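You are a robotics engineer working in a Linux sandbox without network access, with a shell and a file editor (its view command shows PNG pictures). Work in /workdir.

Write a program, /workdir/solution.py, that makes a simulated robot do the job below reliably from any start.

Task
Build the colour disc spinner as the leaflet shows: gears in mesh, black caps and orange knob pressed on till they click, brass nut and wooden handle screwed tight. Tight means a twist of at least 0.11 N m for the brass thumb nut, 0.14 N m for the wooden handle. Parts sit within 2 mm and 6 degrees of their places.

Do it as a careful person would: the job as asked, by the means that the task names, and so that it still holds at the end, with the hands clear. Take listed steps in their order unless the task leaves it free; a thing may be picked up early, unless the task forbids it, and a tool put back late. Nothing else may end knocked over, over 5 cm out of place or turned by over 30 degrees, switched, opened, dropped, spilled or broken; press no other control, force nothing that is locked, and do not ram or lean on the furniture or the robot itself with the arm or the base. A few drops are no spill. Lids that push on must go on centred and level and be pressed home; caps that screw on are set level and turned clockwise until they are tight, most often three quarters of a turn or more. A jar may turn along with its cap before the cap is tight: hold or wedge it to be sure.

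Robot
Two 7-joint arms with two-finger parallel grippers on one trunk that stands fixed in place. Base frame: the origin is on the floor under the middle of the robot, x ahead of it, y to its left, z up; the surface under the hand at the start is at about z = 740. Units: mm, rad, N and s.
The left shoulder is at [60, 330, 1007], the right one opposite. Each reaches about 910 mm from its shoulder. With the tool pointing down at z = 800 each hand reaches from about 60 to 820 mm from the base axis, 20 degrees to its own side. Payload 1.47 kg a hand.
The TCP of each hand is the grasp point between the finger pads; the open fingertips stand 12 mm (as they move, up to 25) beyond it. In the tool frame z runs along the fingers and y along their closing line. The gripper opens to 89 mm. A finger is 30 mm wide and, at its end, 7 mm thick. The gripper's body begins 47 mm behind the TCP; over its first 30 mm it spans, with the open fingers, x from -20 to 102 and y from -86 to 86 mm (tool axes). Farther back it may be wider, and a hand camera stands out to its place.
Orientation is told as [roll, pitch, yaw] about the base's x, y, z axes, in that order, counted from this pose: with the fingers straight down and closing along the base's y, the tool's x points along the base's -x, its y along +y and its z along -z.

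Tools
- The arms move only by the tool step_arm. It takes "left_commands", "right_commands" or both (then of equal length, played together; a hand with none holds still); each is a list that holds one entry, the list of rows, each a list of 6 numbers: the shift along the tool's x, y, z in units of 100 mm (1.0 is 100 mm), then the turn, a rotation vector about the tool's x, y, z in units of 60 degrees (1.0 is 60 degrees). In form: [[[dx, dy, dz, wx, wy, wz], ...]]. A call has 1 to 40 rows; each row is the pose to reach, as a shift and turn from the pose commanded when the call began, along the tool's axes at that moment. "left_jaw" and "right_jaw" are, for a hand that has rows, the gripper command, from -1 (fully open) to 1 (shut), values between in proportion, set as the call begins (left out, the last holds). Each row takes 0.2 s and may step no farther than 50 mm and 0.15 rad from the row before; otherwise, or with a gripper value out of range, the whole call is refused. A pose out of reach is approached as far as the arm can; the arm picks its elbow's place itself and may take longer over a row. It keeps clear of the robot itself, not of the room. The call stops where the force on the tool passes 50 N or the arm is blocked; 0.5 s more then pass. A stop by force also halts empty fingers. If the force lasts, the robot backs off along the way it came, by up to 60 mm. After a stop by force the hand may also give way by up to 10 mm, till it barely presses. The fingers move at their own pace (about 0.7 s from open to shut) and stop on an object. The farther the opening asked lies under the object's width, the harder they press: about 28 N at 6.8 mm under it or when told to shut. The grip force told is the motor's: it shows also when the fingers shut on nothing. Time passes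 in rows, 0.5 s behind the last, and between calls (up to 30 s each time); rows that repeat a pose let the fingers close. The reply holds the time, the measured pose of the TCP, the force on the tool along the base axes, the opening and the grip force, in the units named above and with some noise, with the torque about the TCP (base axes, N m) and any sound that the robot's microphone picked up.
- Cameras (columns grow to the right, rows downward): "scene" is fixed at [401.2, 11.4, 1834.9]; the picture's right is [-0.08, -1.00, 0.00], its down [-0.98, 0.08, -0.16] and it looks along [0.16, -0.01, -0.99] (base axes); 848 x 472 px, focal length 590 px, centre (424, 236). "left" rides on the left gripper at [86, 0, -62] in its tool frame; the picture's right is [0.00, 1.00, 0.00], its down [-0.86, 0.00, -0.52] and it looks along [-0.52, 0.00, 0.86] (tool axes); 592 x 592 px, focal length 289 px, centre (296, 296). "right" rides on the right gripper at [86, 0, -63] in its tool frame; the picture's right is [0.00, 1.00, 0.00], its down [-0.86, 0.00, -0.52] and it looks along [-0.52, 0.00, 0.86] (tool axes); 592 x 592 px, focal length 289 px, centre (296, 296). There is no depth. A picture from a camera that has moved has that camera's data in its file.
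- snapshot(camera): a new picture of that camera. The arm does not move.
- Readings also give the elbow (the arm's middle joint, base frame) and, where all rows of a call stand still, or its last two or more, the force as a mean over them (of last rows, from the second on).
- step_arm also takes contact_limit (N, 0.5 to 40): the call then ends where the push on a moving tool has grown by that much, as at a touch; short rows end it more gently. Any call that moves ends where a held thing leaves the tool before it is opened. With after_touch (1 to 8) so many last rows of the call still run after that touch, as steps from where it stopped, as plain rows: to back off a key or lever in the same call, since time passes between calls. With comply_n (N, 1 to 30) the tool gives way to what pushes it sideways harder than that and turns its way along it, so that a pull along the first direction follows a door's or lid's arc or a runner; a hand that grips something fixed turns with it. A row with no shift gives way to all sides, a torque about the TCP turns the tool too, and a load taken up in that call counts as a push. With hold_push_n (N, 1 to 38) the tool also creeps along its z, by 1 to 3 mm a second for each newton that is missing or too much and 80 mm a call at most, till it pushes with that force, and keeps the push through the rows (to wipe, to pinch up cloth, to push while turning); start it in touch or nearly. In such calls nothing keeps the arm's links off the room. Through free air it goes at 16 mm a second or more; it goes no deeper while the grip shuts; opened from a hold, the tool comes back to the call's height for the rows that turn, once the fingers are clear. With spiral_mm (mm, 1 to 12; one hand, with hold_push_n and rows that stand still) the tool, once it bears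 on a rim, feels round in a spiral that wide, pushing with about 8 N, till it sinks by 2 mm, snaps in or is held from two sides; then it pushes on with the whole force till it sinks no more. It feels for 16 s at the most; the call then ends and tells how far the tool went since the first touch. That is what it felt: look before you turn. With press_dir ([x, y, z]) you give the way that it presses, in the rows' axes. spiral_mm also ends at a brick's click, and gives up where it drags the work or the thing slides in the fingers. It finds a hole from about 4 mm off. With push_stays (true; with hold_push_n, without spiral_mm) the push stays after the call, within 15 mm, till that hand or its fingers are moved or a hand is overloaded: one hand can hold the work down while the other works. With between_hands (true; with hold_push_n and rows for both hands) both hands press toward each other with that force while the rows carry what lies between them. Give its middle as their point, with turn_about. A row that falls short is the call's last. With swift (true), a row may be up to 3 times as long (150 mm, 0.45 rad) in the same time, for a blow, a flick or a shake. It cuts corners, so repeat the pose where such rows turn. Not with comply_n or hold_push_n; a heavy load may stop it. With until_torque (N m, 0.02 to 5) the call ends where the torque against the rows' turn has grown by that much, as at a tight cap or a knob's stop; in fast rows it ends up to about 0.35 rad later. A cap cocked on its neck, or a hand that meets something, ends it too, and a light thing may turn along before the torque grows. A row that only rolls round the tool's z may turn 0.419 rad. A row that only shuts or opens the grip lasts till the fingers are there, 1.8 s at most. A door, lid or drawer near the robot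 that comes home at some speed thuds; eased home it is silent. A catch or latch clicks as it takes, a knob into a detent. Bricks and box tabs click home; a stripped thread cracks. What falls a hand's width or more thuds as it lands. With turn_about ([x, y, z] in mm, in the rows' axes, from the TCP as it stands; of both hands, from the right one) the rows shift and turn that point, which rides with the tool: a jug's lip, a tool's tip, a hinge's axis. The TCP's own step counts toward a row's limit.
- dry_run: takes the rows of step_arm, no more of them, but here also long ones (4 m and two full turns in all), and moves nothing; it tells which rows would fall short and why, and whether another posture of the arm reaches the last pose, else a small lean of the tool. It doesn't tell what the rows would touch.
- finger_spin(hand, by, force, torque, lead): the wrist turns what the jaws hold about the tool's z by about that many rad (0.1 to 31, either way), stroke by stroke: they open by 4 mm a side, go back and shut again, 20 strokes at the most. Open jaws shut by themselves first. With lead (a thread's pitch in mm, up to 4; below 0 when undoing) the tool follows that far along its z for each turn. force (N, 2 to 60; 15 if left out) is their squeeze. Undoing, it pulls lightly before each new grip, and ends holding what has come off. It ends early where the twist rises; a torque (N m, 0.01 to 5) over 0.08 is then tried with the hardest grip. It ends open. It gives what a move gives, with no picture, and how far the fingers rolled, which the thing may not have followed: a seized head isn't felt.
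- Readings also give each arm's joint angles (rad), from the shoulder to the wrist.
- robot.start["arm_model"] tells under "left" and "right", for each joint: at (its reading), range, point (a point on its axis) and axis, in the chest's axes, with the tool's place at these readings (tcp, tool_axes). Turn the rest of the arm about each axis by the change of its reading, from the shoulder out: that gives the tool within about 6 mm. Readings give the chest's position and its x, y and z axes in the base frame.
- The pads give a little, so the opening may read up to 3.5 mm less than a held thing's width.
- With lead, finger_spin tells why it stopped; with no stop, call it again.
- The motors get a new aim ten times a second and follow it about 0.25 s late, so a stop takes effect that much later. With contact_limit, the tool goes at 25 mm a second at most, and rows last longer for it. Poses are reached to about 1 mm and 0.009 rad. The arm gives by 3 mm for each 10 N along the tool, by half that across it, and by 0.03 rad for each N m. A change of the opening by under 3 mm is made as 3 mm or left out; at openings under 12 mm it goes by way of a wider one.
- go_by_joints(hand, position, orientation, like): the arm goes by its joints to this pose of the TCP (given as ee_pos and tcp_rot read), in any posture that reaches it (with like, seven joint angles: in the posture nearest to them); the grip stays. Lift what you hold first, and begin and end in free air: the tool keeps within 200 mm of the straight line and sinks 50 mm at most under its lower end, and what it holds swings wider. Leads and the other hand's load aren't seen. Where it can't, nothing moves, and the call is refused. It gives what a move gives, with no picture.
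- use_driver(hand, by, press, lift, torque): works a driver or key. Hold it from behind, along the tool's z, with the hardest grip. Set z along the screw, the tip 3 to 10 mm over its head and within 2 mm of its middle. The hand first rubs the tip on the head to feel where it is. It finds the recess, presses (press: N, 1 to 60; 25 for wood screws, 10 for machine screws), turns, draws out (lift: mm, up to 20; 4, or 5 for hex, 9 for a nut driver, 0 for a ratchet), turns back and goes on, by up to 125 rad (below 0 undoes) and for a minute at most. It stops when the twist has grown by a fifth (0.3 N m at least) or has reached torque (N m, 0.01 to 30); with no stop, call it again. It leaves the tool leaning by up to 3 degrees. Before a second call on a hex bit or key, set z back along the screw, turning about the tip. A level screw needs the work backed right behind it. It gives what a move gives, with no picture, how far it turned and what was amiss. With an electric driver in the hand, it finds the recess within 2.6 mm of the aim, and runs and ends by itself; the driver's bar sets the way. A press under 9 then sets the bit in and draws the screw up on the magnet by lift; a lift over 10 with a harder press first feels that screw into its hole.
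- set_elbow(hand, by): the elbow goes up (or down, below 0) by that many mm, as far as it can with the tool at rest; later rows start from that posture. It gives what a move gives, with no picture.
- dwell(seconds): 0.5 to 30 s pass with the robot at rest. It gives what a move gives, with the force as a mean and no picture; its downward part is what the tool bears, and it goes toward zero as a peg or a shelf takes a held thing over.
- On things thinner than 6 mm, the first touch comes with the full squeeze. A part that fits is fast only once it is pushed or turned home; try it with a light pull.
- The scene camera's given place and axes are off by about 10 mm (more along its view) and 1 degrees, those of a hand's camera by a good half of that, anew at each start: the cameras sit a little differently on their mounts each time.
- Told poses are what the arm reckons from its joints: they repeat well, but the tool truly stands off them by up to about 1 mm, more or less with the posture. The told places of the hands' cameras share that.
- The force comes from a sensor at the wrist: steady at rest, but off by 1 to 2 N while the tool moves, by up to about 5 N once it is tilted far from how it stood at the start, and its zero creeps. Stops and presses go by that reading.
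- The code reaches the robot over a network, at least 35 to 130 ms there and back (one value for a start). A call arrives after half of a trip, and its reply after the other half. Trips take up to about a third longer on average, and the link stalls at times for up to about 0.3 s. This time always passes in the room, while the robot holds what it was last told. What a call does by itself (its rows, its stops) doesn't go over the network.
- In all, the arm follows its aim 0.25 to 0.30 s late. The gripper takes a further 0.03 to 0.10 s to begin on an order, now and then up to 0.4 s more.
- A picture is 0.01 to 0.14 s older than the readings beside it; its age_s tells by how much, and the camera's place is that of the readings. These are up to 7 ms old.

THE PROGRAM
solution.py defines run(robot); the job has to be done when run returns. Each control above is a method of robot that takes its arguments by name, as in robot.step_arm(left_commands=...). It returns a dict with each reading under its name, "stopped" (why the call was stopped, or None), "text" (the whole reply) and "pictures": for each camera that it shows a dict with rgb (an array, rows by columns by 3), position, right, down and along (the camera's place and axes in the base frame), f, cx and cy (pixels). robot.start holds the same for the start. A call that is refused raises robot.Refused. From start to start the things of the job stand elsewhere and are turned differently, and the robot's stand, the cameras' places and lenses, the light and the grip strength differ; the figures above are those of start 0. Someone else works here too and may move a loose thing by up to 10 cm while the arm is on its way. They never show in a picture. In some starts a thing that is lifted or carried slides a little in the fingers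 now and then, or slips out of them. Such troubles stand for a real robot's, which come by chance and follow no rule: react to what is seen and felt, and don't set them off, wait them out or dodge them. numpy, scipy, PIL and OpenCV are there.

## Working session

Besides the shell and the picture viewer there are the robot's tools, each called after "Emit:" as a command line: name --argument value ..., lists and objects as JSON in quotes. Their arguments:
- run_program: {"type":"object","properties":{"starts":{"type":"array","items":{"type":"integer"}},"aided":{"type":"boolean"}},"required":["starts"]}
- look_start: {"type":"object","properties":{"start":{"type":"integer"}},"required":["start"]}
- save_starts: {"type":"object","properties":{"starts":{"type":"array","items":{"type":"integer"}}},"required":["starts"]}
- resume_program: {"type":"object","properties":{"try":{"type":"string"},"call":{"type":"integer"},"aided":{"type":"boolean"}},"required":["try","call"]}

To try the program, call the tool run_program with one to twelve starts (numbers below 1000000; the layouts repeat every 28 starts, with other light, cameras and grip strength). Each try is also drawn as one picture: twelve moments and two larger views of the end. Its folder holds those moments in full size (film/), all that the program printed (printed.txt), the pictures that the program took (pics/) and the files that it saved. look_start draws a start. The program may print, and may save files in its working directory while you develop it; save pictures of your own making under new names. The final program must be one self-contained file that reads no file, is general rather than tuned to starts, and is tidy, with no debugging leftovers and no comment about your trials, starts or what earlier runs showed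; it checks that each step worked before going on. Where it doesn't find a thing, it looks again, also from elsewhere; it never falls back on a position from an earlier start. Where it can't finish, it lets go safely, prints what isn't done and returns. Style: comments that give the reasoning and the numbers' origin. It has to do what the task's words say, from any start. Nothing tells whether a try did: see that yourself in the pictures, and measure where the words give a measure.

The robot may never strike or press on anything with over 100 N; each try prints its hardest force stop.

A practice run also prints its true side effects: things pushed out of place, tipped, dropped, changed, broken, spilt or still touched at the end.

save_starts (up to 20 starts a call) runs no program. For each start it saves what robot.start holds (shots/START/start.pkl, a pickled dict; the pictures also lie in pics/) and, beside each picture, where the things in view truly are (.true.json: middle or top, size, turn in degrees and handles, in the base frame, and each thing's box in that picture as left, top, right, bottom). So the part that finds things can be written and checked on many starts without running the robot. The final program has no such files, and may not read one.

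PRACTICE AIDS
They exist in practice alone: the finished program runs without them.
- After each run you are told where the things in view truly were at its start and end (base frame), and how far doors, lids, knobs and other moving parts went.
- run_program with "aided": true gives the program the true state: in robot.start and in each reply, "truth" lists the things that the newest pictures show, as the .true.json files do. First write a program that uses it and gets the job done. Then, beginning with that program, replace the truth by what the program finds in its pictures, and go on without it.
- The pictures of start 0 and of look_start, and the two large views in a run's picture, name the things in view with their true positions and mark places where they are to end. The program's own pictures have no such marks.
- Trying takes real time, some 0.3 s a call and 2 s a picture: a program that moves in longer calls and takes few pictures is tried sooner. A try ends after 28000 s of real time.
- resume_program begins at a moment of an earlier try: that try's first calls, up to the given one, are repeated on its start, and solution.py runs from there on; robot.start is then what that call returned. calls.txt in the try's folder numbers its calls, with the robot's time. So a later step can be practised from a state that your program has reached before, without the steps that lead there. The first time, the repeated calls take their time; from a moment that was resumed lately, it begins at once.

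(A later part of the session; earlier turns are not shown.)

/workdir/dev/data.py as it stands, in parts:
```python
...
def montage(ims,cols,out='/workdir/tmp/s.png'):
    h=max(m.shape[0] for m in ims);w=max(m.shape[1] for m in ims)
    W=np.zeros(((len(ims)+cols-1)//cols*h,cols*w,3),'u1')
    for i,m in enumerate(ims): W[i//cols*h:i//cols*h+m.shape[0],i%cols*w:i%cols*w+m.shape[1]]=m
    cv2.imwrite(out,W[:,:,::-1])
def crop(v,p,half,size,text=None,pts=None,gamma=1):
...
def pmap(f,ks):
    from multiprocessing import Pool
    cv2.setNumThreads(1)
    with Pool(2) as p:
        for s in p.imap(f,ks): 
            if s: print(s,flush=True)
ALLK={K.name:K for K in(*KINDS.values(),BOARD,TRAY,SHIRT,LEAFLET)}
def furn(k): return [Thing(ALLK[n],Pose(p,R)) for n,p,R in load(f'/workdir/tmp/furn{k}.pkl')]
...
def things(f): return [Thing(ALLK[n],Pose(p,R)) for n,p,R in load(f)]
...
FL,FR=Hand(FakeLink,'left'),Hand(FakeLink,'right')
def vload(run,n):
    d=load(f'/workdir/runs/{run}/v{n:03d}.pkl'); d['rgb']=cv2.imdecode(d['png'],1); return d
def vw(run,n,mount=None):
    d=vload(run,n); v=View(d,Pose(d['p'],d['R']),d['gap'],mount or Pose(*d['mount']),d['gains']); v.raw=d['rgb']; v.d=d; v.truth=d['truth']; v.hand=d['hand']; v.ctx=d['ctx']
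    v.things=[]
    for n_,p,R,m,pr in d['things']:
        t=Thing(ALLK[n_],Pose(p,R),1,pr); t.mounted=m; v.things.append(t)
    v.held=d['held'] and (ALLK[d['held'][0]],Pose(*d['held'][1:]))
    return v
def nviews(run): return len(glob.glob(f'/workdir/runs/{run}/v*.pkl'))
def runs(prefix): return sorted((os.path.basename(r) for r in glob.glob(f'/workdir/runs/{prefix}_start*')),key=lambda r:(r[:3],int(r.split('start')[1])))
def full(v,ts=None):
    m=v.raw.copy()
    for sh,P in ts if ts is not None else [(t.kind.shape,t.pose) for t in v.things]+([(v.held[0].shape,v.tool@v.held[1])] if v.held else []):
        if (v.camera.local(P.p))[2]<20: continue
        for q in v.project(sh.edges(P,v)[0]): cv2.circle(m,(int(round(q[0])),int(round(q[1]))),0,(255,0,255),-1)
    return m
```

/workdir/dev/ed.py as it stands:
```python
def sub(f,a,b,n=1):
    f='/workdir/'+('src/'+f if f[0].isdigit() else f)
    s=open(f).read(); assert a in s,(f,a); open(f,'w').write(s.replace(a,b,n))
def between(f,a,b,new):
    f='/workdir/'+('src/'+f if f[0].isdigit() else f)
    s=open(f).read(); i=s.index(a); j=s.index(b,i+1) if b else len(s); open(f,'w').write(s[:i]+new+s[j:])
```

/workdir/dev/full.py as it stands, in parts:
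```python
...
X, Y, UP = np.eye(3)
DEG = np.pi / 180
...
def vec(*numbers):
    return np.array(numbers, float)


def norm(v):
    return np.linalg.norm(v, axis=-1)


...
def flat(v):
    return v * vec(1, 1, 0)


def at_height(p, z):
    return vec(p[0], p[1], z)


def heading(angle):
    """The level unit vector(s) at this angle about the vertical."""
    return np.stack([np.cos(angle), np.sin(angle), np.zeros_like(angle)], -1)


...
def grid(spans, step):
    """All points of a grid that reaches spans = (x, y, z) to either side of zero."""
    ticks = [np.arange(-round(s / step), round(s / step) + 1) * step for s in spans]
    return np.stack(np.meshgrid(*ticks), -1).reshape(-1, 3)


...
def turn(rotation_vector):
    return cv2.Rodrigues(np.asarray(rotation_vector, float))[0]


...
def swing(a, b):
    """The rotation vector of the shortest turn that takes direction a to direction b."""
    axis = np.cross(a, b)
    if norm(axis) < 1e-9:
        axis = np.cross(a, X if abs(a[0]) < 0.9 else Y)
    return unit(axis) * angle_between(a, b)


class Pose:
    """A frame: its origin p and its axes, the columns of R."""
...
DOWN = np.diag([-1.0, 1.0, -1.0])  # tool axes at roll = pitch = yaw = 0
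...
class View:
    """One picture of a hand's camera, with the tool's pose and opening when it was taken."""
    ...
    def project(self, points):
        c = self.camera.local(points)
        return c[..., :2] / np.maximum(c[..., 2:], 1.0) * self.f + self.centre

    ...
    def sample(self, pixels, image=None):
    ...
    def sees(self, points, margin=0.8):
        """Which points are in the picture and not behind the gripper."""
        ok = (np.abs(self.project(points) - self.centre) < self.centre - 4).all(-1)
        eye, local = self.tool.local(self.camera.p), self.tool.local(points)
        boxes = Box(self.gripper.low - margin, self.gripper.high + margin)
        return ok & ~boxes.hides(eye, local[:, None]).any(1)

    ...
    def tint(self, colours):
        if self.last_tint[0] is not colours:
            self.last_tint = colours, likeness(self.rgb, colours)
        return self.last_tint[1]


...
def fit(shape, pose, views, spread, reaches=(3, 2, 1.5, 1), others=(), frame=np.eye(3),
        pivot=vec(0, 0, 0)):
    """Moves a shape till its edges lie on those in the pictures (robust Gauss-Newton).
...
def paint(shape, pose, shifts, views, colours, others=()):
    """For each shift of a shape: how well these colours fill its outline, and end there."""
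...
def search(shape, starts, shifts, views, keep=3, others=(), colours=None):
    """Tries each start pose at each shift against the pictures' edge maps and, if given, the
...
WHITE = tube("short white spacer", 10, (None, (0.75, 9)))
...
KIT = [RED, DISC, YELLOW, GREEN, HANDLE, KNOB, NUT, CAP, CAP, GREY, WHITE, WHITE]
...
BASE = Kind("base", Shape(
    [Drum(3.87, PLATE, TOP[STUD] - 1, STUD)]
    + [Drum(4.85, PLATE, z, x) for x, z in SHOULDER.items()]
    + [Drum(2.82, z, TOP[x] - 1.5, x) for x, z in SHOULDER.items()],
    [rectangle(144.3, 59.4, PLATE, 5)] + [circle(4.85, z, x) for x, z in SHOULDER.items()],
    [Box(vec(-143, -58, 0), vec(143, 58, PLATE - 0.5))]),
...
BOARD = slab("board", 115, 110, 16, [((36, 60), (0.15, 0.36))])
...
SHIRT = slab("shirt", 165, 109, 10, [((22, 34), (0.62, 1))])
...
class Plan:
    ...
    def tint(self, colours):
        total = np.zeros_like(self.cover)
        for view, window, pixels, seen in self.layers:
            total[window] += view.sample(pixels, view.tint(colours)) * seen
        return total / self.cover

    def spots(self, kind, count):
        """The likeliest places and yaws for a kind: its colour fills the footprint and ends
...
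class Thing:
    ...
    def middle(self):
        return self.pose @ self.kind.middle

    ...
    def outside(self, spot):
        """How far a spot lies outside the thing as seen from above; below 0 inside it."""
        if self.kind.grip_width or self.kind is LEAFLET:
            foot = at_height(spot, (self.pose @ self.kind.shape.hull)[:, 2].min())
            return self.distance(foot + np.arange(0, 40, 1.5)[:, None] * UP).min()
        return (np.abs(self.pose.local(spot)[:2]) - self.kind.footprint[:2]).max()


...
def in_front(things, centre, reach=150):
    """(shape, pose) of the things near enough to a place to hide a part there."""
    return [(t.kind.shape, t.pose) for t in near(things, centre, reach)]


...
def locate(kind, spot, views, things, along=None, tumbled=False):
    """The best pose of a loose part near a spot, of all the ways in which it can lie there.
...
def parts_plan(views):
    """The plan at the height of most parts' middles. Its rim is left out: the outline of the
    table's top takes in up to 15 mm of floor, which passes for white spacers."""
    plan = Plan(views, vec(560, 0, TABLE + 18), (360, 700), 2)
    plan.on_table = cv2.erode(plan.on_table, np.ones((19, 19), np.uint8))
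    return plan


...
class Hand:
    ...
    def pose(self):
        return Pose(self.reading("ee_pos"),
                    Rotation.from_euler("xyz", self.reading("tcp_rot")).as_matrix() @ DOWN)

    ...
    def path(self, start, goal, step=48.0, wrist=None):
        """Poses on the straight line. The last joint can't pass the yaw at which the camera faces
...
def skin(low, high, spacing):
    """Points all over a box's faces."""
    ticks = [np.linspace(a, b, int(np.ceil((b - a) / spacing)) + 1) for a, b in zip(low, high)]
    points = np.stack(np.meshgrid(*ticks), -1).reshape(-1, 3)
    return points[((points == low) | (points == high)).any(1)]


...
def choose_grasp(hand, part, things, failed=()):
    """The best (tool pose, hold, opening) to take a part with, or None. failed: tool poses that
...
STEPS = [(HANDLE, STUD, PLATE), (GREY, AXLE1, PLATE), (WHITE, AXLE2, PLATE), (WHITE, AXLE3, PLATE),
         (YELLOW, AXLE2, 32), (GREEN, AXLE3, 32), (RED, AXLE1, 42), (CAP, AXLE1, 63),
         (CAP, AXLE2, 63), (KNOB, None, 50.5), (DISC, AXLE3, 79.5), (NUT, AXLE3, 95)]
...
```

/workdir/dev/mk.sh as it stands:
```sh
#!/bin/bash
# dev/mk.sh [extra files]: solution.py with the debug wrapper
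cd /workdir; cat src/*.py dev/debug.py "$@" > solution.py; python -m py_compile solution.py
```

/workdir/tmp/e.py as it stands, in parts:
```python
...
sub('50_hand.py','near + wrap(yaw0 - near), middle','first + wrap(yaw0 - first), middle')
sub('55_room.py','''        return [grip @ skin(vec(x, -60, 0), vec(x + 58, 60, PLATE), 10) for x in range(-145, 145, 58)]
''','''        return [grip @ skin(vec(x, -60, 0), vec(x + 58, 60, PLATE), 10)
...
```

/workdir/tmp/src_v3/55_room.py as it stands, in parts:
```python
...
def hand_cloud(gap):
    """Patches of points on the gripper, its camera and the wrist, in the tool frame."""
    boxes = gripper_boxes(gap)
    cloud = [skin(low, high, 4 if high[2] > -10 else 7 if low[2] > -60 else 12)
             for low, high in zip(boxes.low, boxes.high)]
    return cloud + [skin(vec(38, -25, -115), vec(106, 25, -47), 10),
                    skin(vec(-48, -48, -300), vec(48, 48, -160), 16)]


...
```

View /workdir/tmp/s.png

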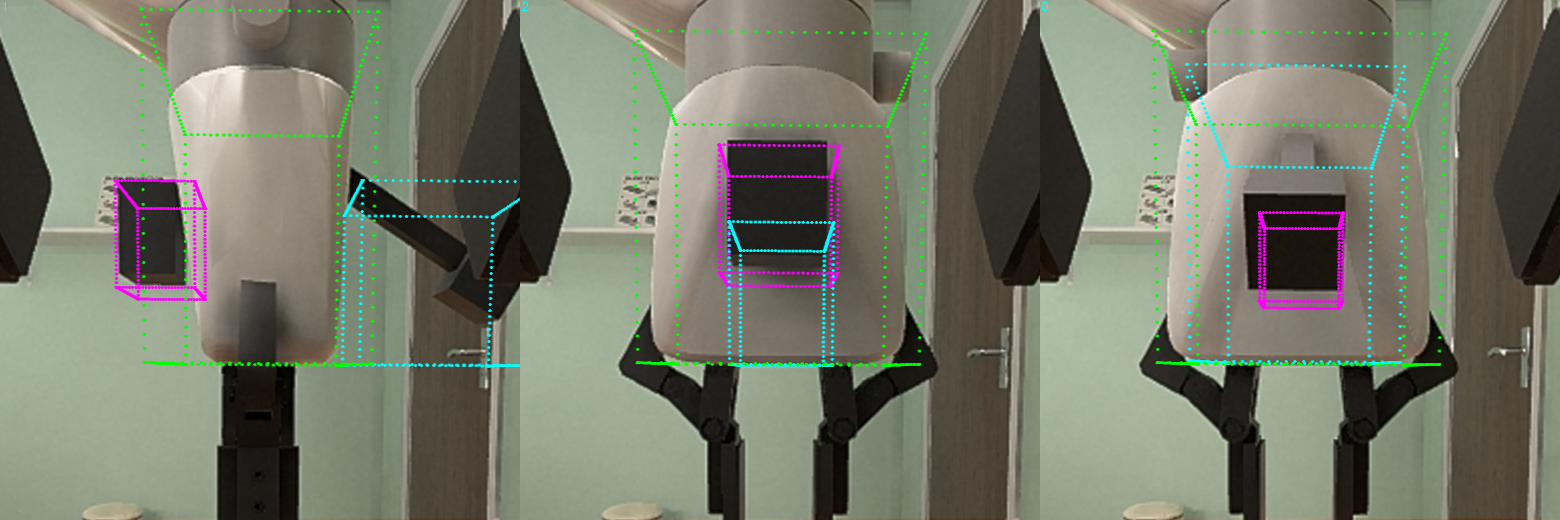

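```bash
cd /workdir; cat > tmp/g1.py <<'E'
from data import *
import full as F
old=F.hand_cloud
@cache
def new(gap): return old(gap)+[skin(vec(-55,-18,-117),vec(-38,18,-79),9)]
def one(k):
    W=furn(k); P=things(f'/workdir/tmp/all{k}.pkl'); P=[t for t in P if t.kind in KIT]
    W=[t for t in W if t.kind is not BASE]; out=[]
    for step in STEPS:
        c=[t for t in P if t.kind is step[0]]
        if not c: continue
        part=min(c,key=lambda t:t.middle[0]); hand=FL if part.middle[1]>0 else FR
        gs=[]
        for cl in (old,new):
            F.hand_cloud=cl; gs.append(choose_grasp(hand,part,W+P))
        a,b=gs
        if a and (not b or norm(a[0].p-b[0].p)>0.5) or not a: out.append(f"{part.kind.name} {part.middle.round()} {a and round(a[1].cost,1)}->{b and round(b[1].cost,1)}")
        P.remove(part)
    return f'{k} {out}' if out else ''
pmap(one,range(28))
E
time dev/py tmp/g1.py
```

```text
0 ['orange knob [ 733. -465.  748.] None->None']
2 ['orange knob [ 777. -466.  748.] None->None']
4 ['wooden handle [ 800. -414.  753.] None->None', 'short white spacer [783. 309. 750.] None->None']
7 ['short white spacer [821. 207. 745.] 16.8->16.8', 'black cap [ 596. -420.  749.] None->None', 'orange knob [ 689. -424.  748.] None->None']
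10 ['tall grey spacer [645. 538. 750.] None->None', 'short white spacer [586. 540. 745.] None->None']
real	5m4.510s
user	9m49.952s
sys	0m4.738s
```

```bash
cd /workdir; cat > tmp/g2.py <<'E'
from data import *
import re,collections
S=collections.defaultdict(list)
for f in sorted(glob.glob('runs/02[7-9]_start*/log.txt')+glob.glob('runs/03[01]_start*/log.txt')):
    L=open(f).read().split('\n'); st=False; took=None; pend=None
    for l in L:
        m=re.search(r'\] take (left|right).* grip \[(.*?)\] slant \[(.*?)\] lean (\S+)',l)
        if m: took=(np.array(m.group(2).split(),float),np.array(m.group(3).split(),float),m.group(4))
        if '] stage' in l: st=True
        m=re.search(r"step [lr] \d+ \{'contact_limit': 3\} *\[(.*?)\] \[(.*?)\] gap",l)
        if m and st:
            st=False
            p=np.array(m.group(1).split(),float); e=np.array(m.group(2).split(),float)
            R=Rotation.from_euler('xyz',e*DEG).as_matrix()@DOWN
            pend=(p,R,took)
        m=re.search(r'-> inspect (.*?) \[.*?\] tilt (\d+)',l)
        if m and pend:
            p,R,(g,ax,lean)=pend; pend=None; K=ALLK[m.group(1)]
            if lean=='None': continue
            G=Pose(g,turn(swing(UP,ax))); low=(Pose(p,R)@G@K.shape.hull)[:,2].min()-740
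            box=(Pose(p,R)@vec(-54.5,0,-80))[2]-740
            S[K.name,round(float(lean))].append((low,box,int(m.group(2))))
for k,v in sorted(S.items()):
    v=np.array(v); print(k,len(v),'part low',v[:,0].min().round(1),np.median(v[:,0]).round(1),v[:,0].max().round(1),'box',v[:,1].min().round(1),np.median(v[:,1]).round(1),'tilts after',collections.Counter((v[:,2]/30).round().astype(int)*30).most_common())
E
dev/py tmp/g2.py | sed 's/np.int64//g'
```

```text
('black cap', -70) 24 part low -1.6 0.0 0.6 box -0.3 1.4 tilts after [((0), 20), ((90), 4)]
('black cap', -30) 1 part low -0.6 -0.6 -0.6 box 72.7 72.7 tilts after [((90), 1)]
('black cap', 0) 7 part low -1.0 0.2 3.3 box 107.5 108.8 tilts after [((90), 7)]
('black cap', 15) 2 part low -1.1 -0.9 -0.8 box 120.4 120.4 tilts after [((90), 2)]
('brass nut', -70) 5 part low -1.2 -0.1 0.7 box -0.1 1.5 tilts after [((0), 3), ((90), 2)]
('brass nut', -25) 1 part low 0.0 0.0 0.0 box 86.3 86.3 tilts after [((90), 1)]
('brass nut', 5) 1 part low -0.1 -0.1 -0.1 box 112.4 112.4 tilts after [((0), 1)]
('green pinion', -70) 9 part low -0.9 -0.1 1.5 box 10.6 12.1 tilts after [((0), 9)]
('green pinion', -60) 3 part low -1.5 -0.6 -0.5 box 28.0 30.9 tilts after [((0), 3)]
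('green pinion', 35) 1 part low 0.4 0.4 0.4 box 145.5 145.5 tilts after [((0), 1)]
('orange knob', -70) 44 part low -1.2 -0.1 28.9 box -0.3 0.6 tilts after [((0), 44)]
('orange knob', -5) 1 part low 0.4 0.4 0.4 box 104.0 104.0 tilts after [((90), 1)]
('orange knob', 0) 8 part low -0.5 0.0 0.4 box 106.5 107.0 tilts after [((90), 8)]
('red crank gear', -25) 2 part low -1.4 -0.6 0.2 box 86.5 87.5 tilts after [((0), 2)]
('red crank gear', -15) 1 part low 0.1 0.1 0.1 box 100.3 100.3 tilts after [((0), 1)]
('red crank gear', -5) 3 part low -0.4 -0.2 -0.1 box 109.7 109.9 tilts after [((0), 3)]
('short white spacer', -70) 16 part low -2.0 -0.2 0.8 box 0.0 1.0 tilts after [((0), 16)]
('short white spacer', -60) 2 part low 2.6 3.2 3.9 box 23.0 23.9 tilts after [((0), 2)]
('short white spacer', -55) 1 part low 3.3 3.3 3.3 box 33.1 33.1 tilts after [((0), 1)]
('short white spacer', -15) 1 part low -0.4 -0.4 -0.4 box 92.8 92.8 tilts after [((0), 1)]
('short white spacer', -10) 1 part low -0.3 -0.3 -0.3 box 98.6 98.6 tilts after [((90), 1)]
('short white spacer', -5) 1 part low 0.2 0.2 0.2 box 103.4 103.4 tilts after [((0), 1)]
('short white spacer', 0) 10 part low -4.1 -0.6 0.0 box 105.2 108.1 tilts after [((90), 9), ((0), 1)]
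('short white spacer', 15) 1 part low -0.7 -0.7 -0.7 box 121.3 121.3 tilts after [((90), 1)]
('tall grey spacer', -70) 12 part low -1.2 -0.3 0.1 box 1.4 2.0 tilts after [((0), 12)]
('tall grey spacer', 0) 1 part low -0.4 -0.4 -0.4 box 108.8 108.8 tilts after [((90), 1)]
('tall grey spacer', 10) 2 part low -0.8 -0.7 -0.6 box 117.2 117.3 tilts after [((90), 2)]
('tall grey spacer', 15) 1 part low -0.4 -0.4 -0.4 box 122.1 122.1 tilts after [((90), 1)]
('tall grey spacer', 20) 1 part low -0.5 -0.5 -0.5 box 124.7 124.7 tilts after [((90), 1)]
('wooden handle', -70) 51 part low -1.3 -0.1 2.1 box -0.1 17.3 tilts after [((0), 44), ((180), 4), ((90), 3)]
('wooden handle', -10) 5 part low -0.6 0.4 0.6 box 102.8 103.4 tilts after [((90), 5)]
('wooden handle', 0) 3 part low -0.1 -0.1 0.1 box 113.4 113.6 tilts after [((90), 3)]
('yellow double gear', -20) 1 part low 0.6 0.6 0.6 box 107.4 107.4 tilts after [((0), 1)]
('yellow double gear', -5) 3 part low -0.8 -0.3 -0.3 box 121.4 121.4 tilts after [((0), 3)]
```

```bash
cd /workdir; cat > tmp/e14.py <<'E'
from ed import *
sub('55_room.py','''    """Patches of points on the gripper, its camera and the wrist, in the tool frame."""''','''    """Patches of points in the tool frame: on the gripper, its camera, the small box that stands
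    out on the side opposite to the camera, and the wrist."""''')
sub('55_room.py','''    return cloud + [skin(vec(38, -25, -115), vec(106, 25, -47), 10),
''','''    return cloud + [skin(vec(38, -25, -115), vec(106, 25, -47), 10),
                    skin(vec(-55, -18, -117), vec(-38, 18, -79), 7),
''')
E
grep -c -- '-55, -18' src/55_room.py; grep -q -- '-55, -18' src/55_room.py || dev/py tmp/e14.py; sed -n 16,30p src/55_room.py; cp solution.py tmp/solution_v3_clean.py; dev/mk.sh; md5sum tmp/solution_v3_clean.py; tail -3 solution.py
```

```text
0

@cache
def hand_cloud(gap):
    """Patches of points in the tool frame: on the gripper, its camera, the small box that stands
    out on the side opposite to the camera, and the wrist."""
    boxes = gripper_boxes(gap)
    cloud = [skin(low, high, 4 if high[2] > -10 else 7 if low[2] > -60 else 12)
             for low, high in zip(boxes.low, boxes.high)]
    return cloud + [skin(vec(38, -25, -115), vec(106, 25, -47), 10),
                    skin(vec(-55, -18, -117), vec(-38, 18, -79), 7),
                    skin(vec(-48, -48, -300), vec(48, 48, -160), 16)]


def part_cloud(kind, grip):
    """The same for a part that is held at the pose grip in the tool frame."""
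b0efb36b98106c833334724af1a72a8f  tmp/solution_v3_clean.py
    except Exception:
        _log(traceback.format_exc()); raise
    _log('end')
```

Emit:
run_program --starts '[200,203]' --aided true

```text
start 200: the program ran to its end; ended at 1719 s after 681 calls; force stops 0; side effects: none; picture: runs/033_start200/film.png
truly, at the start (base frame, mm): spinner base middle [647.0, 15.0, 793.0], turned 14.0 degrees; short white spacer middle [784.0, 309.0, 750.0], turned 71.0 degrees; short white spacer middle [627.0, 265.0, 761.0], turned -135.0 degrees; tall grey spacer middle [669.0, 180.0, 766.0], turned 45.0 degrees; yellow double gear middle [754.0, 218.0, 771.0], turned 102.0 degrees; green pinion middle [573.0, 455.0, 760.0], turned -175.0 degrees; red crank gear middle [686.0, 389.0, 767.0], turned -96.0 degrees; rainbow disc middle [731.0, -269.0, 763.0], turned -161.0 degrees; black axle cap middle [560.0, -354.0, 747.0], turned -23.0 degrees; black axle cap middle [578.0, -234.0, 763.0], turned -83.0 degrees; orange crank knob middle [621.0, -274.0, 764.0], turned -176.0 degrees; brass thumb nut middle [533.0, -300.0, 747.0], turned -94.0 degrees; wooden handle middle [801.0, -415.0, 753.0], turned -84.0 degrees; disc parts board middle [680.0, -288.0, 748.0], turned -90.0 degrees; blue cloth middle [661.0, -508.0, 766.0], its own corners [[783.0, -505.0, 745.0], [676.0, -545.0, 745.0], [540.0, -535.0, 764.0], [673.0, -515.0, 792.0]], 20% lying open; grey tray middle [685.0, -535.0, 752.0], turned -180.0 degrees
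truly, at the end (base frame, mm): spinner base middle [400.0, -1.0, 793.0], turned 90.0 degrees; short white spacer middle [400.0, 82.0, 767.0], turned -113.0 degrees; yellow double gear middle [401.0, 28.0, 787.0], turned 148.0 degrees; green pinion middle [400.0, 82.0, 803.0], turned -113.0 degrees; red crank gear middle [401.0, -35.0, 793.0], turned -6.0 degrees; rainbow disc middle [400.0, 82.0, 827.0], turned -23.0 degrees; black axle cap middle [400.0, -36.0, 810.0], turned 37.0 degrees; black axle cap middle [400.0, 28.0, 810.0], turned 10.0 degrees; orange crank knob middle [369.0, -32.0, 805.0], turned -75.0 degrees; brass thumb nut middle [400.0, 82.0, 843.0], turned -27.0 degrees; wooden handle middle [401.0, -123.0, 800.0], turned -87.0 degrees; gear parts board middle [645.0, 289.0, 748.0], turned -89.0 degrees; disc parts board middle [680.0, -288.0, 748.0], turned -90.0 degrees; blue cloth middle [661.0, -531.0, 766.0], its own corners [[783.0, -528.0, 745.0], [675.0, -568.0, 745.0], [540.0, -558.0, 764.0], [673.0, -538.0, 792.0]], 20% lying open; grey tray middle [685.0, -558.0, 752.0], turned 180.0 degrees; orange t-shirt middle [695.0, 555.0, 746.0], its own corners (two of the hem, then the upper outer ends) [[861.0, 679.0, 742.0], [528.0, 679.0, 742.0], [626.0, 576.0, 745.0], [763.0, 572.0, 745.0]], the middle of its top edge [695.0, 655.0, 746.0], 49% lying open
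short white spacer on the middle axle: it isn't at [ 736. -271.  763.]
short white spacer on the long axle: it isn't at [ 315. -198.  859.]
orange knob on the crank pin: the right hand was stopped on its way: stopped in row 18 (right hand): the held thing left the tool; the commanded pose is now the measured one
rainbow disc on the long axle: it has slid by 5 mm in the fingers
The spinner is built.

start 203: the program ran to its end; ended at 1547 s after 610 calls; force stops 0; side effects: none; picture: runs/033_start203/film.png
truly, at the start (base frame, mm): spinner base middle [618.0, -6.0, 793.0], turned -154.0 degrees; short white spacer middle [655.0, 323.0, 761.0], turned 14.0 degrees; short white spacer middle [822.0, 205.0, 745.0], turned -129.0 degrees; tall grey spacer middle [629.0, 408.0, 766.0], turned 100.0 degrees; yellow double gear middle [697.0, 219.0, 771.0], turned -100.0 degrees; green pinion middle [528.0, 413.0, 755.0], turned 88.0 degrees; red crank gear middle [755.0, 381.0, 767.0], turned 96.0 degrees; rainbow disc middle [764.0, -226.0, 763.0], turned -179.0 degrees; black axle cap middle [695.0, -366.0, 763.0], turned 176.0 degrees; black axle cap middle [596.0, -420.0, 749.0], turned 7.0 degrees; orange crank knob middle [689.0, -425.0, 748.0], turned -86.0 degrees; brass thumb nut middle [592.0, -326.0, 763.0], turned 51.0 degrees; wooden handle middle [779.0, -331.0, 769.0], turned -165.0 degrees
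truly, at the end (base frame, mm): spinner base middle [400.0, 1.0, 793.0], turned 90.0 degrees; short white spacer middle [400.0, 83.0, 767.0], turned 78.0 degrees; yellow double gear middle [400.0, 29.0, 787.0], turned -100.0 degrees; green pinion middle [400.0, 84.0, 803.0], turned 114.0 degrees; red crank gear middle [400.0, -34.0, 793.0], turned -3.0 degrees; rainbow disc middle [400.0, 84.0, 827.0], turned 26.0 degrees; black axle cap middle [400.0, 29.0, 810.0], turned -92.0 degrees; black axle cap middle [400.0, -34.0, 810.0], turned 160.0 degrees; orange crank knob middle [368.0, -32.0, 805.0], turned -118.0 degrees; brass thumb nut middle [400.0, 84.0, 843.0], turned 144.0 degrees; wooden handle middle [400.0, -121.0, 800.0], turned -37.0 degrees; gear parts board middle [664.0, 302.0, 748.0], turned -94.0 degrees; disc parts board middle [682.0, -268.0, 748.0], turned -91.0 degrees; blue cloth middle [661.0, -509.0, 766.0], its own corners [[783.0, -505.0, 745.0], [675.0, -545.0, 745.0], [540.0, -535.0, 764.0], [673.0, -515.0, 792.0]], 20% lying open; grey tray middle [685.0, -535.0, 752.0], turned 180.0 degrees; orange t-shirt middle [695.0, 555.0, 746.0], its own corners (two of the hem, then the upper outer ends) [[861.0, 679.0, 742.0], [529.0, 679.0, 742.0], [626.0, 576.0, 745.0], [764.0, 571.0, 745.0]], the middle of its top edge [695.0, 655.0, 746.0], 49% lying open
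wooden handle on the stud: it doesn't look as expected from over the grasp
wooden handle on the stud: it isn't at [ 779. -331.  770.]
short white spacer on the long axle: it isn't at [249. 202. 752.]
The spinner is built.
```

```bash
cd /workdir; for r in 033_start200 033_start203; do echo == $r; W=150 dev/lg $r | awk '/attempt =========== short white spacer on the middle/{f=1} /attempt =========== yellow/{f=0} f' | grep -v 'aim_at\|slide_on\|confirm\|refit_mounted' | cut -c1-150; done; grep -n 'survey' dev/debug.py | cut -c1-200
```

```text
== 033_start200
[ 438.5 #175] attempt =========== short white spacer on the middle axle
[ 438.5 #175] inspect short white spacer [782.07 309.17 749.65] tilt 90 az -21 yaw 68.5 s=0.62
[ 450.9 #180]   -> inspect short white spacer [783.65 308.64 749.83] tilt 90 az -20 yaw 71.3 s=0.60| true d=[-0.35 -0.36 -0.17] tilt 90 yaw 71.0 foot 
[ 450.9 #180] make_room short white spacer [783.65 308.64 749.83] tilt 90 az -20 yaw 71.3 s=0.60
[ 450.9 #180] push_away board [664.67 288.88 748.  ] tilt 0 az -160 yaw 92.0 s=0.65
[ 473.1 #186] survey 
[ 585.0 #234]   -> survey 
[ 585.0 #234] inspect short white spacer [ 736.07 -271.28  763.28] tilt 0 az -16 yaw -0.0 s=0.39
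[ 615.7 #240]   !! inspect it isn't at [ 736. -271.  763.]
[ 619.5 #241] survey 
[ 733.6 #290]   -> survey 
[ 733.6 #290] inspect short white spacer [781.95 308.73 749.55] tilt 90 az -19 yaw 71.0 s=0.69
[ 773.9 #297]   -> inspect short white spacer [783.87 308.14 750.14] tilt 90 az -18 yaw 72.4 s=0.54| true d=[-0.13 -0.86  0.14] tilt 90 yaw 71.0 foot 
[ 773.9 #297] take left [792.7  305.33 770.34] off-vertical 5 grip [-15.98   0.    18.88] slant [1.   0.   0.09] lean -70 cost 17.4 gap 34
[ 788.7 #304] stage {}
[ 800.1 #308] inspect short white spacer [371.19 260.44 749.9 ] tilt 25 az -100 yaw 80.0 s=0.54
[ 808.7 #312]   -> inspect short white spacer [370.9  260.15 745.5 ] tilt 0 az 100 yaw -0.0 s=0.64| true d=[-0.1  -0.85  0.5 ] tilt 0 yaw -82.0 foot 7
[ 808.7 #312] take left [370.89 260.21 767.32] off-vertical 0 grip [ 0.    0.   26.82] slant [ 0.  0. -1.] lean None cost 3.5 gap 34
[ 839.5 #329] attempt =========== short white spacer on the long axle
[ 839.5 #329] inspect short white spacer [ 315.25 -198.37  858.57] tilt 127 az 1 yaw -176.7 s=0.26 propped
[ 853.1 #335]   !! inspect it isn't at [ 315. -198.  859.]
[ 853.1 #335] survey 
[ 891.3 #365]   -> survey 
[ 891.3 #365] inspect short white spacer [606.66 266.63 760.76] tilt 0 az 88 yaw -0.0 s=0.45
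[ 923.8 #371]   -> inspect short white spacer [607.26 266.42 761.  ] tilt 0 az 103 yaw 0.0 s=0.47| true d=[-0.74 -0.58  0.  ] tilt 0 yaw -136.0 foot 7
[ 923.8 #371] take left [607.26 266.45 782.82] off-vertical 0 grip [ 0.    0.   26.82] slant [ 0.  0. -1.] lean None cost 3.5 gap 34
== 033_start203
[ 408.7 #165] attempt =========== short white spacer on the middle axle
[ 408.7 #165] inspect short white spacer [820.59 204.16 745.01] tilt 0 az -161 yaw 0.0 s=0.61
[ 417.7 #169]   -> inspect short white spacer [821.71 204.03 745.17] tilt 0 az 5 yaw 0.0 s=0.56| true d=[-0.29 -0.97  0.17] tilt 180 yaw -129.0 foot 7
[ 417.7 #169] make_room short white spacer [821.71 204.03 745.17] tilt 0 az 5 yaw 0.0 s=0.56
[ 417.7 #169] push_away board [685.21 298.27 748.  ] tilt 0 az 176 yaw -94.1 s=0.84
[ 433.2 #174] survey 
[ 541.0 #222]   -> survey 
[ 541.0 #222] inspect short white spacer [820.97 204.07 745.08] tilt 0 az 160 yaw -0.0 s=0.59
[ 574.6 #228]   -> inspect short white spacer [821.34 204.18 745.15] tilt 0 az 7 yaw 0.0 s=0.59| true d=[-0.66 -0.82  0.15] tilt 180 yaw -129.0 foot 7
[ 574.6 #228] take left [811.27 204.19 768.75] off-vertical 55 grip [-17.6    0.    24.68] slant [ 0.82  0.   -0.57] lean -55 cost 16.8 gap 34
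[ 584.0 #234] stage {}
[ 596.3 #238] inspect short white spacer [369.91 259.12 744.88] tilt 0 az -8 yaw 80.0 s=0.59
[ 614.3 #245]   -> inspect short white spacer [369.68 258.83 745.2 ] tilt 0 az -12 yaw -0.0 s=0.63| true d=[-0.32 -0.17  0.2 ] tilt 180 yaw 131.0 foot
[ 614.3 #245] take left [369.79 258.81 767.01] off-vertical 0 grip [ 0.    0.   26.82] slant [ 0.  0. -1.] lean None cost 3.5 gap 34
[ 639.8 #260] attempt =========== short white spacer on the long axle
[ 639.8 #260] inspect short white spacer [248.73 202.43 752.38] tilt 56 az 180 yaw 1.7 s=0.28 propped
[ 653.2 #265]   !! inspect it isn't at [249. 202. 752.]
[ 655.9 #266] survey 
[ 691.8 #295]   -> survey 
[ 691.8 #295] inspect short white spacer [634.27 324.19 761.03] tilt 0 az -3 yaw 0.0 s=0.42
[ 733.0 #301]   -> inspect short white spacer [634.66 323.93 761.32] tilt 0 az -87 yaw 0.0 s=0.44| true d=[-0.34 -1.07  0.32] tilt 0 yaw 14.0 foot 756
[ 733.0 #301] take left [634.67 323.91 783.14] off-vertical 0 grip [ 0.    0.   26.82] slant [ 0.  0. -1.] lean None cost 3.5 gap 34
52:_wrap(Bench, 'survey', lambda s, *a: '', lambda s, r, *a: ''.join('\n        ' + _desc(t) for t in s.things) + ''.join(f'\n        mount {h.name} {h.mount.p - MOUNT.p} {turn_vector(h.mount.R @ MOUN
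```

```bash
cd /workdir; cat > tmp/w11.py <<'E'
from data import *
def surveys(r):
    c=[vload(r,n)['ctx'] for n in range(nviews(r))]; out=[]; cur=[]
    for n,x in enumerate(c+['']):
        if x=='survey': cur.append(n)
        elif cur: out.append(cur); cur=[]
    return out
def one(a):
    r,i=a; S=surveys(r); ns=S[i]; after=vw(r,ns[-1]+1)
    if i==0:
        V=[vw(r,n) for n in ns]; 
        ref={h:[vload(r,n) for n in range(ns[-1]+1,ns[-1]+60) if vload(r,n)['hand']==h][0] for h in('left','right')}
        V=[View(v.d,v.tool,v.gap,Pose(*ref[v.hand]['mount']),ref[v.hand]['gains']) for v in V if v.gap>50]
    else: V=[vw(r,n) for n in ns[:13]]
    things=[t for t in after.things if t.kind is not WHITE or t.mounted]
    tw=sorted({tuple(q['centre']) for n in ns for q in vload(r,n)['truth'] if 'white' in q['name']})
    plan=parts_plan(V); solid=[t for t in things if t.kind not in (BOARD,SHIRT,BASE)]
    sp=[s for s in plan.spots(WHITE,60) if all(t.outside(s[0])>1 for t in solid)]
    out=[f'{r} survey {i} {ns[0]}-{ns[-1]} true {tw} found {[(t.middle.round(),) for t in after.things if t.kind is WHITE]}']
    for c in tw:
        d=[norm(flat(s[0]-c)) for s in sp]; k=int(np.argmin(d)); p=locate(WHITE,sp[k][0],V,things)
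        out.append(f'   {c} rank {k} of {len(sp)} off {d[k]:.0f} score {p.score:.2f} at-true {locate(WHITE,np.array(c),V,things).score:.2f}')
    out.append('   '+str([tuple(s[0][:2].astype(int).tolist()) for s in sp[:12]]))
    return '\n'.join(out)
if __name__=='__main__':
    pmap(one,[('033_start200',0),('033_start200',1),('033_start200',2),('033_start203',0),('033_start203',2)])
E
dev/py tmp/w11.py
```

```text
033_start200 survey 0 0-16 true [(627.0, 265.0, 761.0), (784.0, 309.0, 750.0)] found [(array([782., 309., 750.]),)]
   (627.0, 265.0, 761.0) rank 24 of 32 off 3 score 0.38 at-true 0.38
   (784.0, 309.0, 750.0) rank 0 of 32 off 4 score 0.66 at-true 0.66
   [(780, 310), (566, 180), (778, -184), (578, -182), (920, -224), (764, 266), (778, -228), (706, 184), (778, -392), (626, 392), (832, 110), (832, 160)]
033_start200 survey 1 21-33 true [(627.0, 265.0, 761.0), (784.0, 309.0, 750.0)] found [(array([782., 309., 750.]),)]
   (627.0, 265.0, 761.0) rank 19 of 26 off 3 score 0.36 at-true 0.36
   (784.0, 309.0, 750.0) rank 2 of 26 off 4 score 0.62 at-true 0.62
   [(706, 184), (566, 178), (780, 310), (764, 268), (778, -310), (580, -392), (626, 392), (778, -394), (596, -180), (748, -180), (760, 394), (574, 388)]
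033_start200 survey 2 52-70 true [(608.0, 267.0, 761.0), (784.0, 309.0, 750.0)] found [(array([782., 309., 750.]),), (array([ 736., -271.,  763.]),)]
   (608.0, 267.0, 761.0) rank 29 of 30 off 2 score 0.25 at-true 0.25
   (784.0, 309.0, 750.0) rank 0 of 30 off 4 score 0.66 at-true 0.67
   [(780, 310), (778, -182), (546, 182), (778, -310), (578, -180), (686, 184), (778, -228), (726, -392), (826, 30), (744, 182), (736, -182), (830, 164)]
033_start203 survey 0 0-16 true [(655.0, 323.0, 761.0), (822.0, 205.0, 745.0)] found [(array([821., 204., 745.]),)]
   (655.0, 323.0, 761.0) rank 10 of 33 off 1 score 0.45 at-true 0.45
   (822.0, 205.0, 745.0) rank 0 of 33 off 5 score 0.55 at-true 0.55
   [(818, 208), (778, 186), (576, 200), (780, -394), (780, -286), (578, -182), (250, 46), (250, 22), (584, -392), (686, -392), (656, 322), (660, 406)]
033_start203 survey 2 52-70 true [(635.0, 325.0, 761.0), (822.0, 205.0, 745.0)] found [(array([821., 204., 745.]),), (array([249., 202., 752.]),)]
   (635.0, 325.0, 761.0) rank 18 of 33 off 1 score 0.36 at-true 0.36
   (822.0, 205.0, 745.0) rank 4 of 33 off 7 score 0.59 at-true 0.59
   [(756, 188), (780, -288), (834, 188), (554, 202), (816, 208), (578, -182), (834, 154), (250, 28), (680, 406), (714, 190), (586, 412), (664, 270)]
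```

```bash
cd /workdir; cat > tmp/w12.py <<'E'
from data import *
ims=[]
for r,ns,c in (('033_start200',range(52,65),(608,267,761)),('033_start203',range(52,65),(635,325,761))):
    c=np.array(c,float); V=[vw(r,n) for n in ns]
    V=sorted([v for v in V if v.sees(c[None],-5)[0]],key=lambda v:norm(v.camera.p-c))[:4]
    a=[];b=[]
    for v in V:
        hsv=cv2.cvtColor(np.float32(v.rgb),cv2.COLOR_RGB2HSV)
        top=v.sample(v.project(c+5*UP+7.5*heading(np.arange(8)*np.pi/4)),hsv); brd=v.sample(v.project(c-5*UP+25*heading(np.arange(8)*np.pi/4)),hsv)
        print(r,'top',np.median(top,0),'board',np.median(brd,0),'median v',np.median(hsv[...,2]).round(),v.gains)
        a.append(crop(v,c,40,190)); raw=v.raw; v.raw=np.dstack([v.tint(WHITE.colours)*255]*3); b.append(crop(v,c,40,190)); v.raw=raw
    ims+=a+b
montage(ims,8)
E
dev/py tmp/w12.py
```

```text
Traceback (most recent call last):
  File "/workdir/tmp/w12.py", line 10, in <module>
    print(r,'top',np.median(top,0),'board',np.median(brd,0),'median v',np.median(hsv[...,2]).round(),v.gains)
                                                                                                     ^^^^^^^
AttributeError: 'View' object has no attribute 'gains'
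```

View /workdir/tmp/s.png

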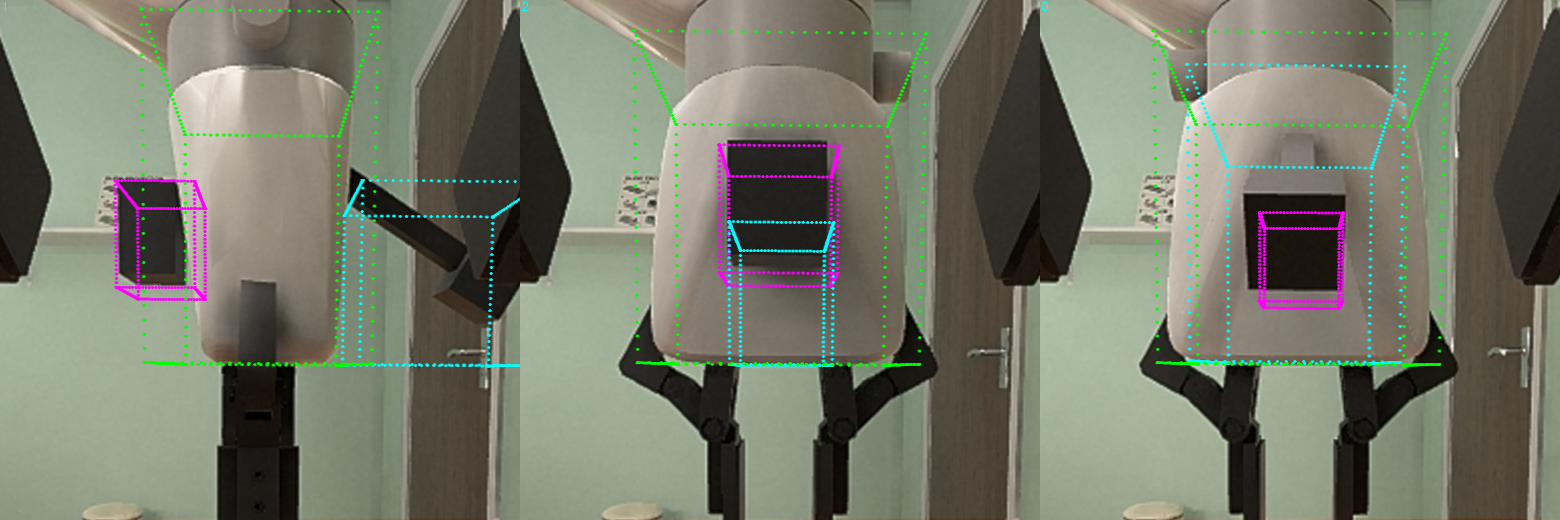

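```bash
cd /workdir; sed -i "s/,v.gains)/,v.d['gains'])/" tmp/w12.py; dev/py tmp/w12.py
```

```text
033_start200 top [103.34   0.   254.38] board [ 80.72   0.   254.76] median v 235.0 [1.09 1.   0.97]
033_start200 top [110.06   0.01 250.59] board [ 33.65   0.15 260.74] median v 195.0 [1.09 1.   0.97]
033_start200 top [ 63.39   0.   254.41] board [ 50.66   0.01 254.92] median v 248.0 [1.05 1.   0.99]
033_start200 top [ 48.43   0.01 254.76] board [ 52.89   0.01 254.91] median v 233.0 [1.09 1.   0.97]
033_start203 top [214.3    0.03 247.81] board [ 43.76   0.18 235.46] median v 198.0 [1.   1.   1.06]
033_start203 top [ 77.48   0.   254.82] board [ 58.11   0.1  255.38] median v 233.0 [1.   1.   1.06]
033_start203 top [170.41   0.02 250.94] board [ 47.26   0.15 242.23] median v 215.0 [1.  1.  1.1]
033_start203 top [ 59.95   0.01 254.4 ] board [ 56.79   0.15 255.83] median v 227.0 [1.   1.   1.06]
```

View /workdir/tmp/s.png

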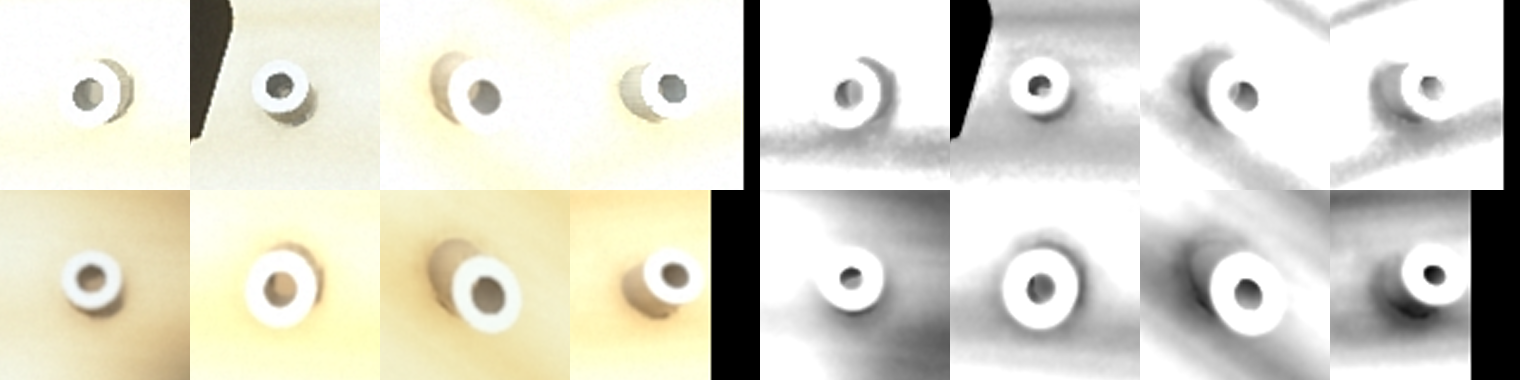

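```bash
cd /workdir; cat > tmp/w13.py <<'E'
from data import *
import full as F
sys.path.insert(0,'tmp')
from w11 import surveys
def views_of(r,i):
    ns=surveys(r)[i]; V=[vw(r,n) for n in ns]
    if i==0:
        ref={}
        for n in range(ns[-1]+1,nviews(r)):
            d=vload(r,n); ref.setdefault(d['hand'],d)
            if len(ref)==2: break
        V=[View(v.d,v.tool,v.gap,Pose(*ref[v.hand]['mount']),ref[v.hand]['gains']) for v in V if v.gap>50]
    tw=sorted({tuple(q['centre']) for n in ns for q in vload(r,n)['truth'] if 'white' in q['name']})
    return V[:13],vw(r,ns[-1]+1).things,[np.array(c) for c in tw]
def parts(t,V,things):
    vs=sorted((v for v in V if v.sees(t.middle[None],-5)[0]),key=lambda v:norm(v.camera.p-t.middle))[:4]
    if not vs: return 0,0,0,0
    o=in_front(things,t.middle,40); f=fit(WHITE.shape,t.pose,vs,np.full(6,1e-3),(1,),o,pivot=WHITE.middle)
    fill=paint(WHITE.shape,t.pose,np.zeros((1,3)),vs,WHITE.colours,o)[0]
    ring=at_height(t.middle,t.middle[2]-5)+16*heading(np.arange(12)*np.pi/6)
    out=np.mean([v.sample(v.project(ring),v.tint(WHITE.colours)).mean() for v in vs])
    return f.score,f.weakest,fill,out
def one(a):
    r,i=a; V,after,tw=views_of(r,i); things=[t for t in after if t.kind is not WHITE or t.mounted]
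    solid=[t for t in things if t.kind not in (BOARD,SHIRT,BASE)]
    sp=[s[0] for s in parts_plan(V).spots(WHITE,60) if all(t.outside(s[0])>1 for t in solid)][:10]
    t0=time.process_time()
    starts=[Pose(p) for b in things if b.kind is BOARD for p in b.pose@(grid((100,100,0),40)+16*UP)]
    ex=[p@WHITE.middle for p in search(WHITE.shape,starts,grid((24,24,0),1.5),V,30)]
    ex=[s for s in ex if all(t.outside(s)>1 for t in solid)][:5]; dt=time.process_time()-t0
    rows=[]
    for src,ss in (('plan',sp),('edge',ex)):
        for k,s in enumerate(ss):
            t=locate(WHITE,s,V,things); true=min([norm(t.middle-c) for c in tw]+[99])<6
            rows.append((r,i,src,k,true,t.middle,t.pose.tilt/DEG,t.propped,t.score,*parts(t,V,things),dt))
    pickle.dump((rows,tw),open(f'tmp/wh_{r}_{i}.pkl','wb'))
    return ''
if __name__=='__main__':
    jobs=[(r,0) for p in('029','030','031') for r in runs(p)]+[('033_start200',i) for i in range(4)]+[('033_start203',i) for i in range(4)]
    pmap(one,jobs)
E
time timeout 560 dev/py tmp/w13.py; ls tmp/wh_* | wc -l
```

```text
35
real	2m20.593s
user	4m24.201s
sys	0m2.535s
```

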